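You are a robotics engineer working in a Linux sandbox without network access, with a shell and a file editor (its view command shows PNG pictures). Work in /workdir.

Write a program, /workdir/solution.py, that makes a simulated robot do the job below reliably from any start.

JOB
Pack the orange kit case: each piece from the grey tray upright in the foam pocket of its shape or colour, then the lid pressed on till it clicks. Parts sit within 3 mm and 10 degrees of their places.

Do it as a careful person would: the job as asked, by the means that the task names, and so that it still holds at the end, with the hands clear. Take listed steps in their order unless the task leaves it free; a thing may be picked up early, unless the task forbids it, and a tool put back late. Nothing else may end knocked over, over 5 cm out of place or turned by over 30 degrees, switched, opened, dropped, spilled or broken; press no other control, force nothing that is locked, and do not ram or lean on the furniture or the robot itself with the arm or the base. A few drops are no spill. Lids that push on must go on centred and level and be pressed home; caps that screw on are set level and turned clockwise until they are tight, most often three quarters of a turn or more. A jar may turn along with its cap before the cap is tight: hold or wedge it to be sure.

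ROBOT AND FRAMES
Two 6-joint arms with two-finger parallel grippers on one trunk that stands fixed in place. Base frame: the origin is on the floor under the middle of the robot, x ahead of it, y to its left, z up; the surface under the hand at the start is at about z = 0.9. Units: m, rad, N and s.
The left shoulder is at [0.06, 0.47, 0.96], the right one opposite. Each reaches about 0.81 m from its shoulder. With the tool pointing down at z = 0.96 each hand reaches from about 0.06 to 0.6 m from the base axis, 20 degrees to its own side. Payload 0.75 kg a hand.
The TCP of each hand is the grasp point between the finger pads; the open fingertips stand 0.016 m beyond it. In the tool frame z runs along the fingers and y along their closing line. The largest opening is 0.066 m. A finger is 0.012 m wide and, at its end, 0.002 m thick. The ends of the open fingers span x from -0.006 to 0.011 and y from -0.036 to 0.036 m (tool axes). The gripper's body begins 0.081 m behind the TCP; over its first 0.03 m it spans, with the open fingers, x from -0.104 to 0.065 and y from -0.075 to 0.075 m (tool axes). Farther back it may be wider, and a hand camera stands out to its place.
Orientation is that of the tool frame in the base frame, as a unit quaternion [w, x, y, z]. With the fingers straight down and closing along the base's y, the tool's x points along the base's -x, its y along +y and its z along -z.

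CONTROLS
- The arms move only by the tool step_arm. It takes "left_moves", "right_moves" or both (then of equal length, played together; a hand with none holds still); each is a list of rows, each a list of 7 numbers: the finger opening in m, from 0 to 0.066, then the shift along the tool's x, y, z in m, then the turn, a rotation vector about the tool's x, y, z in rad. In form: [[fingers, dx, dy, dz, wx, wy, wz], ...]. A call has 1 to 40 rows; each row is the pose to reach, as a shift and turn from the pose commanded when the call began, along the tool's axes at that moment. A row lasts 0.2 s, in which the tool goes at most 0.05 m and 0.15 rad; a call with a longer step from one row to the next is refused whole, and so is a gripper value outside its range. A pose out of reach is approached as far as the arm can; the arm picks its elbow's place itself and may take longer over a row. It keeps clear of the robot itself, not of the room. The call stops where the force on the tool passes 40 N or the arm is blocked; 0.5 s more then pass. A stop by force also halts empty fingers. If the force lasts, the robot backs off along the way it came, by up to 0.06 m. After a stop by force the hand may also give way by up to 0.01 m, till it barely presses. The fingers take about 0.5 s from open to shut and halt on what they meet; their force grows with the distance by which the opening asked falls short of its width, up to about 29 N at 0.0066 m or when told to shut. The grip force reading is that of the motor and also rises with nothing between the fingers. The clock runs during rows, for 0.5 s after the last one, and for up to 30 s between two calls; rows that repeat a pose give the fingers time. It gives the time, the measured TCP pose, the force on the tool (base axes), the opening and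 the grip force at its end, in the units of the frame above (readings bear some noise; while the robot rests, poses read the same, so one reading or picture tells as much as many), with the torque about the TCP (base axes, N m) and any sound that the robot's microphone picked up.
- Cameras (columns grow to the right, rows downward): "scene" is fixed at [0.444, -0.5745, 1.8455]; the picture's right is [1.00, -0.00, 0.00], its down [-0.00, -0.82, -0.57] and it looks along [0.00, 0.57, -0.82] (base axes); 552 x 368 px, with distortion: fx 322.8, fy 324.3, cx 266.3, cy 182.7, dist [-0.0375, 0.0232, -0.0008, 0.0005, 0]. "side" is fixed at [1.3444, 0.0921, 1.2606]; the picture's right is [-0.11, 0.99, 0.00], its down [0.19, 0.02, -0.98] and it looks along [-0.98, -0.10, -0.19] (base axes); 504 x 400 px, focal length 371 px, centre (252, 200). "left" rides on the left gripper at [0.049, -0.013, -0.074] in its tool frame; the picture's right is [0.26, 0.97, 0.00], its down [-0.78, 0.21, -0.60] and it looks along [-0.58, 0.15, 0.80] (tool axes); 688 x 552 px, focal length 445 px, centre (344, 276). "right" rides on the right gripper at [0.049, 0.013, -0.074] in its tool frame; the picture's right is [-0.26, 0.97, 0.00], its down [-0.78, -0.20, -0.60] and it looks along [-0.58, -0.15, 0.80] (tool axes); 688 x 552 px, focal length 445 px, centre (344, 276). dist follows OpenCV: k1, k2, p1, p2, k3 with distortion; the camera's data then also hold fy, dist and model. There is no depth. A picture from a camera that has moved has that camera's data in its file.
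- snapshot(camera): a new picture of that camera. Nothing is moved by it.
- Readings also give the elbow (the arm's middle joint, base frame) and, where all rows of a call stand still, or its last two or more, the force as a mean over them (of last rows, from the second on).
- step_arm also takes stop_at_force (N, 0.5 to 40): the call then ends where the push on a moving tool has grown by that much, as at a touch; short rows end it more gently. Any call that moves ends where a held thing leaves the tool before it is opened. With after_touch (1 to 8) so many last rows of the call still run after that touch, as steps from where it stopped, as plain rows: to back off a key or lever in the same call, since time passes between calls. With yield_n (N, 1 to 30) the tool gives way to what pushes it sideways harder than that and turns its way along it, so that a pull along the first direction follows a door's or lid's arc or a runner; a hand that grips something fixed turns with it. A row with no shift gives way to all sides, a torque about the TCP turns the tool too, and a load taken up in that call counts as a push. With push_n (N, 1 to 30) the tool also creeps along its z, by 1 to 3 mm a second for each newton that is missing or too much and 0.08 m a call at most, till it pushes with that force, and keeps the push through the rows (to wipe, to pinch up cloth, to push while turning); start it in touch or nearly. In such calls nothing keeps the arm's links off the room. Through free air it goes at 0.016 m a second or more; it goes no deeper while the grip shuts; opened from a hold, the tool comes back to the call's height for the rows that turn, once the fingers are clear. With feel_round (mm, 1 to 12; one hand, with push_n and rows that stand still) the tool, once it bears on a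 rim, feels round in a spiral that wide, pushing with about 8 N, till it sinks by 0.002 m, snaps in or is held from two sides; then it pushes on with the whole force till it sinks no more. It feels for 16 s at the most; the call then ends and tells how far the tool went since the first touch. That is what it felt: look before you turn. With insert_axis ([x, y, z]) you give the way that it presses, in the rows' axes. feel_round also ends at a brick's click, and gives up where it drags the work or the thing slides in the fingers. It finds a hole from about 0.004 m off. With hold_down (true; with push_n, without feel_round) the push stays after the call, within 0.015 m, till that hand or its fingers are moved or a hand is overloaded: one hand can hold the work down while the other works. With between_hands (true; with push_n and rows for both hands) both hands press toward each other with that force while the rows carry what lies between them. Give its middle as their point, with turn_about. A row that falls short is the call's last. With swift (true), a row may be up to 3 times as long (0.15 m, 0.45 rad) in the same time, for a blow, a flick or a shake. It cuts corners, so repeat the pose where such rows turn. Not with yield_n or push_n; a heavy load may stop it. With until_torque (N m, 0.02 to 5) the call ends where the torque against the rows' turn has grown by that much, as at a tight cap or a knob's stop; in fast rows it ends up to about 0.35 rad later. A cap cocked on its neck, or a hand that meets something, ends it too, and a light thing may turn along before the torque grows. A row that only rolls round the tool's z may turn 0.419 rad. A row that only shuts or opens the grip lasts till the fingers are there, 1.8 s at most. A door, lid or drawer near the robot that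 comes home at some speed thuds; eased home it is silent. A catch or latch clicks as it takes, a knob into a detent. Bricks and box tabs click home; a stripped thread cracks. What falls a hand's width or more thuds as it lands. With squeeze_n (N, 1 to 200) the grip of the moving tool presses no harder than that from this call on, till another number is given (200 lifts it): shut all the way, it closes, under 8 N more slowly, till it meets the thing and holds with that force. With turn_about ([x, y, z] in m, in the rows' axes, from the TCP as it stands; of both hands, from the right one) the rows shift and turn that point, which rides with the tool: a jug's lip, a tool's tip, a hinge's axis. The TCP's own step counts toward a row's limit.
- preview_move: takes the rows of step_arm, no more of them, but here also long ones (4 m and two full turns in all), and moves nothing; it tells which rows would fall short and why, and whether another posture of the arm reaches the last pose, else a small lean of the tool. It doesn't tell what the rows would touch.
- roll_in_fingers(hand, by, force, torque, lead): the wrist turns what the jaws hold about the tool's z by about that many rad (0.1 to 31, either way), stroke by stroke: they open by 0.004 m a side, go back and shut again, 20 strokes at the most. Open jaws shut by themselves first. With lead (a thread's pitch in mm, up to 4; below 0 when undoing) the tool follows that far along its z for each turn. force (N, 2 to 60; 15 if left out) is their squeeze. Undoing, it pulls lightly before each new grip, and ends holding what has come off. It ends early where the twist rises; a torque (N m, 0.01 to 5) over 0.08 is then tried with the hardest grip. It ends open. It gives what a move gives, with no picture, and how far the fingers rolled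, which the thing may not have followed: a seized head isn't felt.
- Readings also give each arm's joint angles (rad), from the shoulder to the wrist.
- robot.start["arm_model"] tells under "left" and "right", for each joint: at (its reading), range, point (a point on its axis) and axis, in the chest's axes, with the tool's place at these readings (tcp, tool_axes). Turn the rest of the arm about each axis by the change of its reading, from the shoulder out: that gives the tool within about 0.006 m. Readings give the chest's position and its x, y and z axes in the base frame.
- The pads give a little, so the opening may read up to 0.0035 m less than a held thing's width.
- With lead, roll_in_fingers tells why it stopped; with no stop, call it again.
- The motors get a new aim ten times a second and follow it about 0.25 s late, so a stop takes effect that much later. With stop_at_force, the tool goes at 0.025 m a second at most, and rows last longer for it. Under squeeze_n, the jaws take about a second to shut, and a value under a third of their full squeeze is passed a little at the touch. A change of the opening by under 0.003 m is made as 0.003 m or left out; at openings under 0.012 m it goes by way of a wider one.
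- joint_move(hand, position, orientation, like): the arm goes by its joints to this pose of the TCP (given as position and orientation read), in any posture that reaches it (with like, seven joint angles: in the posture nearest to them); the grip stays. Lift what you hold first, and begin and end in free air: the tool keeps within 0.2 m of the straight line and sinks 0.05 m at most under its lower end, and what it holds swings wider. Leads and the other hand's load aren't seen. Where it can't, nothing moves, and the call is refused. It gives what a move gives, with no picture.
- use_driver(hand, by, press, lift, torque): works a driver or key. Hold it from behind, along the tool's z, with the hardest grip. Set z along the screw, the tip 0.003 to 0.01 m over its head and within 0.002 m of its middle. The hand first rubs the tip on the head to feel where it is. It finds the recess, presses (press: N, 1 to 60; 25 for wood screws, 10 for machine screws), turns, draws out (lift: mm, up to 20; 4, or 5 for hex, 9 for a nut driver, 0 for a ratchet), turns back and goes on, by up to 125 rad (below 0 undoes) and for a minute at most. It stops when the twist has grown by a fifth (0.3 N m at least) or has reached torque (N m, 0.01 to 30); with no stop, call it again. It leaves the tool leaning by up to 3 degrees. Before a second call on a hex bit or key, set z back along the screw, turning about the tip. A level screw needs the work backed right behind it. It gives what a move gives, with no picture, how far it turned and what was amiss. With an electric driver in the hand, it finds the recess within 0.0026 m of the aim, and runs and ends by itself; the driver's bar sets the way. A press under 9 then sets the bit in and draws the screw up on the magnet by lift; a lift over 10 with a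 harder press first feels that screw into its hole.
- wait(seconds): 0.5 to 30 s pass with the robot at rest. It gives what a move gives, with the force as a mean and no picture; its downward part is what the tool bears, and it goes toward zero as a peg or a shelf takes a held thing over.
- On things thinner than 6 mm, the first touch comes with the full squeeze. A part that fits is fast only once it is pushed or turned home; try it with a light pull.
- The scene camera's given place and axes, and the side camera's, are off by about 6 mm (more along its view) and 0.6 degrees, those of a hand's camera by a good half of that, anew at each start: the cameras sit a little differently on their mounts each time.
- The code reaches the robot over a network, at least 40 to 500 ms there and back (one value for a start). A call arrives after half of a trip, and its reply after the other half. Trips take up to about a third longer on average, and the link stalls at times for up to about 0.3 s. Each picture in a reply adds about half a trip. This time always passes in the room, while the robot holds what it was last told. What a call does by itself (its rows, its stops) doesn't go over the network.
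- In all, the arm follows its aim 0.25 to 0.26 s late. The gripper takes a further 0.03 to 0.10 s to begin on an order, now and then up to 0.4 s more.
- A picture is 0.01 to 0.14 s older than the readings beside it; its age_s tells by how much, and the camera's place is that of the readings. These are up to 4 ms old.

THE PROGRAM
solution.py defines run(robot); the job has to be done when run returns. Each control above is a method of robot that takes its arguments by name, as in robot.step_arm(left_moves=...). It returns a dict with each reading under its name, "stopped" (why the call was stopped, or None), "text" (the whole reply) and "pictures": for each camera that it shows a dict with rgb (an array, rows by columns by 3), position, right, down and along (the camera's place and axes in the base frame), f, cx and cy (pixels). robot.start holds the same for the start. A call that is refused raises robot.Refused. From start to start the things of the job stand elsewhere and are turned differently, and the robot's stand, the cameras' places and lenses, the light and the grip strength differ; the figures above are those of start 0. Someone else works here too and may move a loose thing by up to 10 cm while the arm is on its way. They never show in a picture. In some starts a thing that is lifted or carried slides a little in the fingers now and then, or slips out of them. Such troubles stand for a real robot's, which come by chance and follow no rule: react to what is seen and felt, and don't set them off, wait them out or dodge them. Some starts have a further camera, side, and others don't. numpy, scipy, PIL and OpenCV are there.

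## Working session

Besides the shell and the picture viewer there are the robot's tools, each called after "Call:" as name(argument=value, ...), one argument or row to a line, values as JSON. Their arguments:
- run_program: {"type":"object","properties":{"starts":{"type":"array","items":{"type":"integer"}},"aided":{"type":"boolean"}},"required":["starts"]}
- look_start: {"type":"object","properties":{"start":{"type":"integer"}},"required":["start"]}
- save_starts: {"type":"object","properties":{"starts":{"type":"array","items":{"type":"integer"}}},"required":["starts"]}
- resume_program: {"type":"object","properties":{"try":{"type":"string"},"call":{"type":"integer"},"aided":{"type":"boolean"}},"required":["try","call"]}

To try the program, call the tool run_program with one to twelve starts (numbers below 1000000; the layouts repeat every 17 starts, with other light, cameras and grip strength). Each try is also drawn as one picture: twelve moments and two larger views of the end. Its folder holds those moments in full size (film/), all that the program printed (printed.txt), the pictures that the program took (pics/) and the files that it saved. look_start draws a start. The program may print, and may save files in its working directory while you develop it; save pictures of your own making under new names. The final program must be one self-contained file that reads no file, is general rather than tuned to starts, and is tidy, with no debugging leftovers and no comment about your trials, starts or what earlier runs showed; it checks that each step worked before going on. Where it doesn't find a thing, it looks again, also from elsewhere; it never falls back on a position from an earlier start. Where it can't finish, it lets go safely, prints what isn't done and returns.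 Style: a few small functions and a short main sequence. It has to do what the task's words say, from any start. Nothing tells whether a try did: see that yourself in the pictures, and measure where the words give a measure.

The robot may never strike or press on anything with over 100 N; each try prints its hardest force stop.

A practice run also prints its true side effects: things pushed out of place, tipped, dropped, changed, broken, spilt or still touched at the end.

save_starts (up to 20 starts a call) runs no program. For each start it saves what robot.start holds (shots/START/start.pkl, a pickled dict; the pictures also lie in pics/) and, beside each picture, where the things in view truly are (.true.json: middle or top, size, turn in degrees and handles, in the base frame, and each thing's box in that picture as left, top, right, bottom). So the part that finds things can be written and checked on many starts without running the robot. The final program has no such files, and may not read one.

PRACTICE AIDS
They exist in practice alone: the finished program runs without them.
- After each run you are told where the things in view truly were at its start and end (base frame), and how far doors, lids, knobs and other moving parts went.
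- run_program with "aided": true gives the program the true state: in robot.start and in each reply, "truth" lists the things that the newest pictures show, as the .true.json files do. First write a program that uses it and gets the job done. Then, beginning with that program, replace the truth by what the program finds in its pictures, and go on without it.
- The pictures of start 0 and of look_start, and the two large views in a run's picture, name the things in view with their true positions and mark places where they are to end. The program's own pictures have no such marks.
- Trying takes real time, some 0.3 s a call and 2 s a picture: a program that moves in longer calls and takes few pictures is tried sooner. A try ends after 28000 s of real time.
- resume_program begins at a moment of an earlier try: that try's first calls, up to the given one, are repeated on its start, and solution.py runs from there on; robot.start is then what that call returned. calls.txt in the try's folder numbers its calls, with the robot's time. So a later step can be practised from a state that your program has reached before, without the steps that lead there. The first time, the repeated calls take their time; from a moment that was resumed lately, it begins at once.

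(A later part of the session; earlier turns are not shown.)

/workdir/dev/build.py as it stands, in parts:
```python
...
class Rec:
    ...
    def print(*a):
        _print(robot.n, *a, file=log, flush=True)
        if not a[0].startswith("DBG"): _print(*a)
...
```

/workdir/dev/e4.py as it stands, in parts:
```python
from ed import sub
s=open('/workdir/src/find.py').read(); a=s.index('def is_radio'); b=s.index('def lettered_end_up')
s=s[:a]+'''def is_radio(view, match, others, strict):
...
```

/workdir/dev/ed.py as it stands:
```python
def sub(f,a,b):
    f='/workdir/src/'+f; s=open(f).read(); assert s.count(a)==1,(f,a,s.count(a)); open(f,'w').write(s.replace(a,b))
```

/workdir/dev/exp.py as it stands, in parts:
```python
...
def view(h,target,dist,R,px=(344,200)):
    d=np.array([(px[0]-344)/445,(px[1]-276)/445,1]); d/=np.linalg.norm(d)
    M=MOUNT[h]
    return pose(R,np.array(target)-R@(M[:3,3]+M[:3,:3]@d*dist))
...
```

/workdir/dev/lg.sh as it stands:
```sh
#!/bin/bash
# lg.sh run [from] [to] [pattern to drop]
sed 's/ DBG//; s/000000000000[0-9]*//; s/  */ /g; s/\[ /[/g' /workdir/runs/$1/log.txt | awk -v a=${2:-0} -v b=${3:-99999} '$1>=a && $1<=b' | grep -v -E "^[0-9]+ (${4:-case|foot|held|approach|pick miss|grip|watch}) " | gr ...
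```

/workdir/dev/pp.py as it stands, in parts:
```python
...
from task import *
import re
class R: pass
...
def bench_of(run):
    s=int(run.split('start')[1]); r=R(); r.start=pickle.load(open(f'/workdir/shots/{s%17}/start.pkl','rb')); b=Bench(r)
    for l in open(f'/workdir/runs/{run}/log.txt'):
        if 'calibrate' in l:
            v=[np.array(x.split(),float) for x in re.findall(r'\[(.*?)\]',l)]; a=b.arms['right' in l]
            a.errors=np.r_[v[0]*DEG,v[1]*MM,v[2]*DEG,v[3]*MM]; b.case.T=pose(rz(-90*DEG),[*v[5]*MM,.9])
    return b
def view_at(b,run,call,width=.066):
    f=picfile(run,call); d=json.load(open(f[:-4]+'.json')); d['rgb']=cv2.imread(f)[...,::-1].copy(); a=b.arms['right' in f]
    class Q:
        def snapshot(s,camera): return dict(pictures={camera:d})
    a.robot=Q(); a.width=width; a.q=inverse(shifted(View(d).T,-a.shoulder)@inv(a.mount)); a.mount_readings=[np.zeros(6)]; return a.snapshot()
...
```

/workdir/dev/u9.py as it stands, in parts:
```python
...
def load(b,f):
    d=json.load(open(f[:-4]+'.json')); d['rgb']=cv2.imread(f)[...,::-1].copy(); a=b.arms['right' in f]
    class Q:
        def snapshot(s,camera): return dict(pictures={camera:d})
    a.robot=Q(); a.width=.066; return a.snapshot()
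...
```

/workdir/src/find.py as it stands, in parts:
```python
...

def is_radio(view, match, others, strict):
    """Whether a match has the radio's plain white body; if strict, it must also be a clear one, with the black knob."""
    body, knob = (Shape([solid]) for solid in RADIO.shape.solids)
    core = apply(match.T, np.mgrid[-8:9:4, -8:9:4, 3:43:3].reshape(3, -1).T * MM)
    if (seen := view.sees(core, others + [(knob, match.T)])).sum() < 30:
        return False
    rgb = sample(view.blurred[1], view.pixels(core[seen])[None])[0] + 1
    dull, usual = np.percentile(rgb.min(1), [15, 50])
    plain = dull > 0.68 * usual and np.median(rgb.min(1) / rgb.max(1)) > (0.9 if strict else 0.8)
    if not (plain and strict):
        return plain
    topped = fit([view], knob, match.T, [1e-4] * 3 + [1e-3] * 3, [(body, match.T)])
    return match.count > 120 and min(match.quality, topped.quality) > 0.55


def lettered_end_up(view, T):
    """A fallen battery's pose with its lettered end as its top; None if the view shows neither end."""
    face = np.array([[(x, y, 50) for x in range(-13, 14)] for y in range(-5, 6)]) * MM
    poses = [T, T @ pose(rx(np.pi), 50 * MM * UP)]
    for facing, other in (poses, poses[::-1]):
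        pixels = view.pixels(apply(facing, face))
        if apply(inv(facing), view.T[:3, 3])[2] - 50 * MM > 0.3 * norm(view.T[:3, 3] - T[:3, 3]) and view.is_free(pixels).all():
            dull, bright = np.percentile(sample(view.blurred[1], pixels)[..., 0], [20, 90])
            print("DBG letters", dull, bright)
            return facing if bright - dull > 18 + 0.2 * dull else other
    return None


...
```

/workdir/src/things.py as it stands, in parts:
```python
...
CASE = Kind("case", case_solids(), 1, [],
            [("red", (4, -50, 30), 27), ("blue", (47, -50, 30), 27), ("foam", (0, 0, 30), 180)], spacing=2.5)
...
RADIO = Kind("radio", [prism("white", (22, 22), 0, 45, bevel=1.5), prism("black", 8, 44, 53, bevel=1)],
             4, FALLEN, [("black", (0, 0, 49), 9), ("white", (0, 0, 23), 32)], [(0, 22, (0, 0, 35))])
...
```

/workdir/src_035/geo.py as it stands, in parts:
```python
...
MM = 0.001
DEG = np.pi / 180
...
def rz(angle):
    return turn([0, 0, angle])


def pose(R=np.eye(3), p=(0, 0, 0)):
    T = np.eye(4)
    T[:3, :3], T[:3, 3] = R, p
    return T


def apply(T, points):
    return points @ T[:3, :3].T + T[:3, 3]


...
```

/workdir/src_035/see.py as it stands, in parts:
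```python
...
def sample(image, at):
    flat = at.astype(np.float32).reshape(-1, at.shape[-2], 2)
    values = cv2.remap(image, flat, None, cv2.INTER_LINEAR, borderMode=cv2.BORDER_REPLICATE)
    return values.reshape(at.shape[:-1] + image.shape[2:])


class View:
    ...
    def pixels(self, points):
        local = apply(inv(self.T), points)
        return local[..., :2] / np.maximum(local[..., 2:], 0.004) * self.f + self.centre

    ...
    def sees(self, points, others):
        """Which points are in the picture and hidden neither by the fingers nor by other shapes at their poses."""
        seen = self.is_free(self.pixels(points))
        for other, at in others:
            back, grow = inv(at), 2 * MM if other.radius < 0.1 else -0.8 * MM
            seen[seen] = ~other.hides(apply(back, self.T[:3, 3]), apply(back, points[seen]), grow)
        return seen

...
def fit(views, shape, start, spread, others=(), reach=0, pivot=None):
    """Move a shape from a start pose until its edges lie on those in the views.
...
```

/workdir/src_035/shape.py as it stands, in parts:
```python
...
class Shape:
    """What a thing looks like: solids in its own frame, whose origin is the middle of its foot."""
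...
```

```bash
cd /workdir/dev; python - <<'E'
import numpy as np
np.set_printoptions(precision=2,suppress=True,linewidth=170,threshold=100000)
r=np.load('/workdir/dev/radio.npy'); t=r[:,0]>0
q,n,kq,kn,st,lo,ev,wh,br,lean=r[:,1:11].T
def views(m): return len({(a,b) for a,b in r[m][:,11:13]})
print('true views',views(t&(q>0.55)), 'old',views(t&(st>0)),views(~t&(st>0)))
for e in (0.68,0.78,0.88):
  for qq in (0.55,0.6,0.65):
    print(e,qq,[(k,views(t&m),views(~t&m)) for k in (0.3,0.4,0.45,0.5,0.55) for m in [(ev>e)&(wh>0.9)&(q>qq)&(n>120)&(kq>k)]])
print(r[t&(r[:,11]!=71)&(q>0.5)][:,1:13])
print(r[~t&(ev>0.78)&(wh>0.9)&(q>0.58)&(n>120)&(kq>0.4)][:,1:])
E
```

```text
true views 37 old 10 7
0.68 0.55 [(0.3, 22, 18), (0.4, 20, 13), (0.45, 17, 10), (0.5, 15, 8), (0.55, 12, 8)]
0.68 0.6 [(0.3, 20, 11), (0.4, 18, 6), (0.45, 15, 5), (0.5, 14, 4), (0.55, 11, 4)]
0.68 0.65 [(0.3, 17, 6), (0.4, 16, 2), (0.45, 15, 2), (0.5, 14, 1), (0.55, 11, 1)]
0.78 0.55 [(0.3, 21, 14), (0.4, 19, 9), (0.45, 16, 8), (0.5, 14, 7), (0.55, 11, 7)]
0.78 0.6 [(0.3, 20, 8), (0.4, 18, 4), (0.45, 15, 4), (0.5, 14, 3), (0.55, 11, 3)]
0.78 0.65 [(0.3, 17, 4), (0.4, 16, 1), (0.45, 15, 1), (0.5, 14, 0), (0.55, 11, 0)]
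0.88 0.55 [(0.3, 15, 10), (0.4, 13, 7), (0.45, 11, 6), (0.5, 9, 5), (0.55, 6, 5)]
0.88 0.6 [(0.3, 14, 6), (0.4, 12, 3), (0.45, 10, 3), (0.5, 9, 2), (0.55, 6, 2)]
0.88 0.65 [(0.3, 12, 3), (0.4, 11, 1), (0.45, 10, 1), (0.5, 9, 0), (0.55, 6, 0)]
[[  0.64 120.     0.     0.     0.     0.     1.     0.96 251.83  89.77  70.   573.  ]
 [  0.67 139.     0.19  13.     0.     0.     0.98   0.99 239.44  89.8   70.   595.  ]
 [  0.55 175.     0.17  40.     0.     0.     0.98   0.99 239.43  90.15  70.   595.  ]
 [  0.76 162.     0.39  21.     0.     1.     0.99   1.   223.99  87.41  70.   627.  ]
 [  0.73 178.     0.16  24.     0.     1.     1.     1.   224.16  93.36  70.   627.  ]
 [  0.79 114.     0.     0.     0.     0.     0.99   0.99 220.78  89.33  70.   636.  ]
 [  0.74 159.     0.71  24.     0.     0.     0.85   0.85  78.6   90.31  70.   670.  ]
 [  0.59 220.     0.81  40.     1.     1.     0.72   0.97 104.37   0.36  53.    45.  ]
 [  0.56 162.     0.     0.     0.     1.     0.78   0.97 108.23 175.39  53.    45.  ]
 [  0.69 166.     0.     0.     0.     1.     0.83   0.99 128.9    0.33  53.    47.  ]
 [  0.76 141.     0.     0.     0.     1.     0.39   0.98 219.21 114.52  53.    47.  ]
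 [  0.77 220.     0.71  40.     1.     1.     0.97   0.97 250.8    0.8   53.    51.  ]
 [  0.77 220.     0.71  40.     1.     1.     0.97   0.98 250.84   0.94  53.    51.  ]
 [  0.67 216.     0.79  40.     1.     1.     1.     0.96 251.87   1.94  53.    53.  ]
 [  0.67 216.     0.79  40.     1.     1.     1.     0.96 251.84   3.04  53.    53.  ]
 [  0.66 220.     0.51  40.     0.     1.     0.91   0.95 225.17   2.71  57.    50.  ]
 [  0.64 220.     0.51  40.     0.     1.     0.94   0.95 226.06   7.14  57.    50.  ]
 [  0.72 219.     0.6   40.     1.     1.     0.94   0.96 216.97   0.3   57.    54.  ]
 [  0.72 219.     0.6   40.     1.     1.     0.94   0.96 217.03   0.24  57.    54.  ]
 [  0.73 220.     0.77  40.     1.     1.     0.85   0.98 157.62   0.81  61.    36.  ]
 [  0.76 217.     0.78  40.     1.     1.     0.84   0.98 159.89   2.    61.    36.  ]
 [  0.62 217.     0.76  38.     1.     1.     0.79   0.99 173.53   5.39  61.    36.  ]
 [  0.74 216.     0.65  40.     1.     1.     0.78   0.97 153.36   0.89  61.    46.  ]
 [  0.78 215.     0.66  40.     1.     1.     0.78   0.97 155.6    4.32  61.    46.  ]
 [  0.72 217.     0.65  40.     1.     1.     0.78   0.97 152.83   1.91  61.    46.  ]
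 [  0.62 150.     0.55  40.     1.     1.     0.8    0.97 172.94  37.69  61.    46.  ]
 [  0.72  88.     0.83  22.     0.     1.     0.77   0.97 169.12   0.37  61.    48.  ]
 [  0.71  88.     0.86  22.     0.     1.     0.78   0.97 167.32   5.59  61.    48.  ]
 [  0.66  89.     0.79  22.     0.     1.     0.78   0.97 170.61  13.79  61.    48.  ]
 [  0.69 130.     0.77  13.     1.     1.     0.84   0.95 134.86   0.61  63.    46.  ]
 [  0.68 127.     0.77  13.     1.     1.     0.84   0.95 134.93   0.59  63.    46.  ]
 [  0.59 110.     0.     0.     0.     1.     0.77   0.95 133.89 178.44  63.    46.  ]
 [  0.62 185.     0.41  37.     0.     1.     0.81   0.93 116.25   1.82  63.    65.  ]
 [  0.61 135.     0.     0.     0.     1.     0.71   0.94 115.05 170.23  63.    65.  ]
 [  0.58 149.     0.     0.     0.     1.     0.77   0.93 116.61 177.26  63.    65.  ]
 [  0.57 130.     0.     0.     0.     1.     0.73   0.94 116.86 174.92  63.    65.  ]
 [  0.54 137.     0.     0.     0.     1.     0.76   0.94 121.74 176.64  63.    65.  ]
 [  0.88  79.     0.92  23.     0.     1.     0.     0.     0.     0.5   55.    36.  ]
 [  0.89  79.     0.92  23.     0.     1.     0.     0.     0.     0.5   55.    36.  ]
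 [  0.72 160.     0.67  40.     0.     0.     0.88   0.99 220.44   0.26  55.    42.  ]
 [  0.73 155.     0.63  40.     0.     0.     0.88   0.98 223.92  13.51  55.    42.  ]
 [  0.52 165.     0.48  38.     0.     1.     0.72   0.97 205.34  96.14  55.    42.  ]
 [  0.52 119.     0.77  40.     0.     1.     0.78   0.98 215.21  16.86  55.    42.  ]
 [  0.86 219.     0.86  40.     1.     1.     0.93   0.94 194.77   0.69  56.    45.  ]
 [  0.86 220.     0.88  40.     1.     1.     0.93   0.94 194.99   0.49  56.    45.  ]]
[[  0.62 163.     0.68  40.     1.     1.     0.84   0.93 117.12  46.58  71.   589.     0.51   0.15   0.97]
 [  0.72 133.     0.45  20.     0.     0.     0.97   0.94 250.09  95.61  70.   301.     0.5   -0.1    0.93]
 [  0.65 157.     0.42  20.     0.     0.     0.97   0.94 250.09  91.4   70.   301.     0.5   -0.09   0.94]
 [  0.62 149.     0.59  24.     1.     1.     0.92   0.94 190.31  57.45  55.    36.     0.52  -0.22   0.93]
 [  0.62 179.     0.79  40.     1.     1.     0.97   0.92 180.77  65.62  55.    42.     0.41   0.11   0.93]
 [  0.59 186.     0.6   20.     0.     0.     0.81   0.95 202.44  95.34  56.    45.     0.55   0.36   0.9 ]]
```

```bash
cd /workdir/dev; python - <<'E'
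import numpy as np
np.set_printoptions(precision=2,suppress=True,linewidth=170,threshold=100000)
r=np.load('/workdir/dev/radio.npy'); t=r[:,0]>0
q,n,kq,kn,st,lo,ev,wh,br,lean=r[:,1:11].T
def views(m): return len({(a,b) for a,b in r[m][:,11:13]})
for w in (0.25,0.33,0.5):
  print(w,[(round(k,2),views(t&m),views(~t&m)) for k in np.arange(.56,.72,.02)+w*.5 for m in [(ev>.68)&(wh>0.9)&(q+w*kq>k)&(n>120)&(kq>.35)]])
print((~t&(ev>.68)&(wh>.8)).sum(),(~t&(lo>0)).sum(), (t&(q>.55)&(ev>.68)&(wh>.8)).sum(),(t&(q>.55)&(lo>0)).sum(),(t&(q>.55)).sum())
odd=(abs(lean-90)>15)&(lean>15)
print(r[~t&(ev>.68)&(wh>0.9)&(q+.33*kq>.76)&(n>120)&(kq>.35)][:,1:])
E
```

```text
0.25 [(np.float64(0.68), 21, 18), (np.float64(0.7), 21, 14), (np.float64(0.73), 18, 11), (np.float64(0.75), 18, 8), (np.float64(0.77), 18, 5), (np.float64(0.79), 17, 4), (np.float64(0.81), 14, 3), (np.float64(0.83), 13, 2)]
0.33 [(np.float64(0.73), 21, 17), (np.float64(0.75), 21, 16), (np.float64(0.77), 18, 12), (np.float64(0.79), 18, 10), (np.float64(0.81), 18, 6), (np.float64(0.83), 17, 5), (np.float64(0.85), 16, 3), (np.float64(0.87), 14, 3)]
0.5 [(np.float64(0.81), 21, 24), (np.float64(0.83), 18, 20), (np.float64(0.85), 18, 13), (np.float64(0.87), 18, 11), (np.float64(0.89), 18, 9), (np.float64(0.91), 17, 8), (np.float64(0.93), 16, 7), (np.float64(0.95), 15, 4)]
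1345 1264 65 51 70
[[  0.55 220.     0.76  40.     1.     1.     0.98   0.95 185.31  49.34  71.   422.     0.47   0.24   0.97]
 [  0.56 220.     0.83  40.     1.     1.     0.98   0.95 194.    51.09  71.   558.     0.5    0.25   0.94]
 [  0.62 163.     0.68  40.     1.     1.     0.84   0.93 117.12  46.58  71.   589.     0.51   0.15   0.97]
 [  0.52 220.     0.85  40.     0.     0.     0.96   0.94 187.22  44.62  71.   659.     0.48   0.17   0.98]
 [  0.72 133.     0.45  20.     0.     0.     0.97   0.94 250.09  95.61  70.   301.     0.5   -0.1    0.93]
 [  0.65 157.     0.42  20.     0.     0.     0.97   0.94 250.09  91.4   70.   301.     0.5   -0.09   0.94]
 [  0.74 155.     0.66  29.     1.     1.     0.7    0.99 214.42  43.99  53.    47.     0.41   0.11   0.93]
 [  0.66 215.     0.38  40.     0.     0.     0.72   0.96 246.26  54.05  53.    49.     0.55   0.27   0.93]
 [  0.62 149.     0.59  24.     1.     1.     0.92   0.94 190.31  57.45  55.    36.     0.52  -0.22   0.93]
 [  0.62 179.     0.79  40.     1.     1.     0.97   0.92 180.77  65.62  55.    42.     0.41   0.11   0.93]
 [  0.55 220.     0.74  40.     0.     1.     0.8    0.91 164.97  38.92  55.    42.     0.41   0.08   0.93]
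 [  0.51 220.     0.81  40.     0.     1.     0.95   0.9  156.03  87.    55.    42.     0.39   0.28   0.92]
 [  0.55 143.     0.66  22.     0.     1.     0.98   0.93 235.62  45.13  55.    54.     0.64   0.09   0.93]
 [  0.59 186.     0.6   20.     0.     0.     0.81   0.95 202.44  95.34  56.    45.     0.55   0.36   0.9 ]
 [  0.66 219.     0.39  40.     0.     1.     0.79   0.9  115.4    5.04  56.    55.     0.49   0.34   0.96]]
```

```bash
cd /workdir/dev; cat > u54.py <<'E'
from pp import *
np.set_printoptions(precision=2,suppress=True,linewidth=150)
body,knob=(Shape([s]) for s in RADIO.shape.solids)
out=[]
for run in sorted(os.path.basename(p) for p in glob.glob('/workdir/runs/03[578]*')):
    b=bench_of(run)
    for l in open(f'/workdir/runs/{run}/log.txt'):
        if 'locate radio' in l and float(l.split()[-1])<15:
            at=np.array(re.findall(r'\[(.*?)\]',l)[0].split(),float)*MM; c=int(l.split()[0])
            v=view_at(b,run,c); others=[(CASE.shape,b.case.T)]
            m=max((fit([v],RADIO.shape,pose(rz(y*DEG),at-RADIO.shape.centre),[.02,.02,.2,.004,.004,.002],others,12) for y in range(0,90,10)),key=merit)
            facing = max((m.T @ pose(rz(k * 90 * DEG)) for k in range(4)), key=lambda T: apply(inv(T), v.T[:3, 3])[0])
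            side = apply(facing, np.mgrid[11:12, -8:9:2, 3:43:2].reshape(3, -1).T * MM)
            seen=v.sees(side,others)
            if seen.sum()<30: continue
            rgb=sample(v.blurred[1],v.pixels(side[seen])[None])[0]+1
            dull,usual=np.percentile(rgb.min(1),[15,50])
            out.append([m.quality,fit([v],knob,m.T,[1e-4]*3+[1e-3]*3,[(body,m.T)]).quality,dull/usual,np.median(rgb.min(1)/rgb.max(1))])
out=np.array(out); print(len(out)); print(np.percentile(out,[0,3,10,25,50,75],axis=0))
E
sed -i 's/^import re$/import re,os/' pp.py; python u54.py
```

```text
67
[[0.6  0.52 0.77 0.81]
 [0.61 0.54 0.79 0.85]
 [0.65 0.61 0.81 0.91]
 [0.67 0.67 0.85 0.93]
 [0.7  0.73 0.89 0.95]
 [0.74 0.8  0.92 0.98]]
```

```bash
cd /workdir/dev; python - <<'E'
from ed import sub
s=open('/workdir/src/find.py').read()
a=s.index('def is_radio'); z=s.index('def lettered_end_up')
s=s[:a]+'''def is_radio(view, match, others, strict):
    """Whether a match has the radio's plain white side; if strict, it must also be a clear one, with the black knob."""
    body, knob = (Shape([solid]) for solid in RADIO.shape.solids)
    facing = max((match.T @ pose(rz(k * 90 * DEG)) for k in range(4)), key=lambda T: apply(inv(T), view.T[:3, 3])[0])
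    side = apply(facing, np.mgrid[11:12, -8:9:2, 3:43:2].reshape(3, -1).T * MM)
    if (seen := view.sees(side, others)).sum() < 30:
        return not strict
    rgb = sample(view.blurred[1], view.pixels(side[seen])[None])[0] + 1
    dull, usual = np.percentile(rgb.min(1), [15, 50])
    plain = dull > 0.68 * usual and np.median(rgb.min(1) / rgb.max(1)) > (0.88 if strict else 0.76)
    if not (plain and strict):
        return plain
    topped = fit([view], knob, match.T, [1e-4] * 3 + [1e-3] * 3, [(body, match.T)]).quality
    return match.count > 120 and topped > 0.35 and match.quality + topped / 4 > 0.73


'''+s[z:]
open('/workdir/src/find.py','w').write(s)
E
./lg.sh 038_start70 480 512 xx | cut -c1-140;  ./lg.sh 038_start66 50 110 | cut -c1-140 | head -40
```

```text
480 case 0.66 672 0.66 672 [-0. -0.2 0. -0.1 0.4 -0.4]
480 seated cold transmitter 0.65 354 [0.1 0.4 0.6 0. 0.5 -0. ]
482 locate union 0.51 250 True [409.2 -36. 923.3] 0.0
482 hop union right slant 15 0.021 4.8 True [483.2 -91. ]
484 approach 0.49 236 [-0.2 -0.3 0.5 -0.4 0.2 -1.1]
486 pick miss [0.6 0.3 1.9]
487 grip 0.0196 0.021 33.1 [0.4 0. 1.1]
489 held union 0.51 0.51 158 [-0.1 -0. 0. -1.1 0.2 -0.7]
491 held union 0.47 0.47 158 [-0.1 -0. 0. 0.1 0. -0.4]
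491 case 0.66 599 0.66 599 [-0. -0.1 -0.1 -0.4 0.2 -0.3]
493 held union 0.47 0.48 158 [-0. 0.1 -0. 0.1 -0.1 -0.2]
493 case 0.63 807 0.56 226 [-0. -0.2 0.1 0.1 -0.1 -0.5]
494 foot [-4.4 2.1 21.9] [1.6 -1.5 -0. ] [-0.8 -0.2 14.4]
494 foot [-4.4 2.1 21.9] [1.6 -1.5 -0. ] [-0.8 -0.2 14.4]
494 foot [-4.4 2.1 21.9] [1.6 -1.5 -0. ] [-0.8 -0.2 14.4]
496 held union 0.44 0.46 159 [0.2 1.8 -0.4 -0.3 0. 0.1]
496 case 0.68 582 0.68 582 [-0. -0.1 -0.1 0.2 -0.3 -0.1]
498 held union 0.45 0.45 158 [-0. -0.1 -0. -0.1 0. 0.1]
498 far 0.45 158 1.0 [-0.2 -0.2 -0.4 -0. 0. 0.1]
498 case 0.62 815 0.57 224 [-0.1 0. 0.1 -0.1 -0.1 -0.4]
499 foot [-1.7 2.8 21.9] [1.3 -1.4 0.2] [-3.8 -4.8 12.5]
499 foot [-1.7 2.8 21.9] [1.3 -1.4 0.2] [-3.8 -4.8 12.5]
501 held union 0.53 0.54 160 [0.1 0.1 -0. 0.3 -0.1 -0.4]
503 set down [1.6 1. 0.9]
507 locate union 0.51 248 False [410. -35.3 922.6] 0.6
509 locate union 0.51 250 True [409.8 -35.5 922.9] 0.0
509 hop union right slant 10 0.021 4.5 True [483.1 -91.2]
511 approach 0.47 245 [-0. -0.3 -0.3 -0. 0.3 -0.2]
56 FAULT dropped meter 0.47 [536.3 153. 1012.3]
58 lost meter
61 found meter [570.2 123.3 932.3] 120 0.61 518
63 found radio [524.4 111.7 922.2] 56 0.8 184
65 locate battery 0.69 198 True [360.3 152. 929.3] 0.0
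65 hop battery right slant 40 0.036 7.0 True [501.6 -130.3]
87 seated battery 0.73 213 [1. -0.1 1. 0.6 0.6 -0.7]
90 locate sealant 0.54 339 True [371.5 357. 932.1] 0.0
90 hop sealant left slant 0 0.029 10.9 False [324.4 20.4]
97 far 0.44 181 1.0 [-0. -0.1 -0.3 -0.4 -0.1 0.3]
99 far 0.43 182 1.0 [-0.2 0. -0. 0.1 0. -0.2]
103 set down [1.6 -0.1 -0.1]
107 locate sealant 0.49 339 False [325. 20.8 927. ] 1.6
109 locate sealant 0.52 340 True [325.4 20.4 926.3] 0.0
109 hop sealant right slant 5 0.029 6.0 True [501.5 -178. ]
```

```bash
cd /workdir/dev; python build.py 3500; python -c "import ast;ast.parse(open('/workdir/solution.py').read())"
```

```text
(no output)
```

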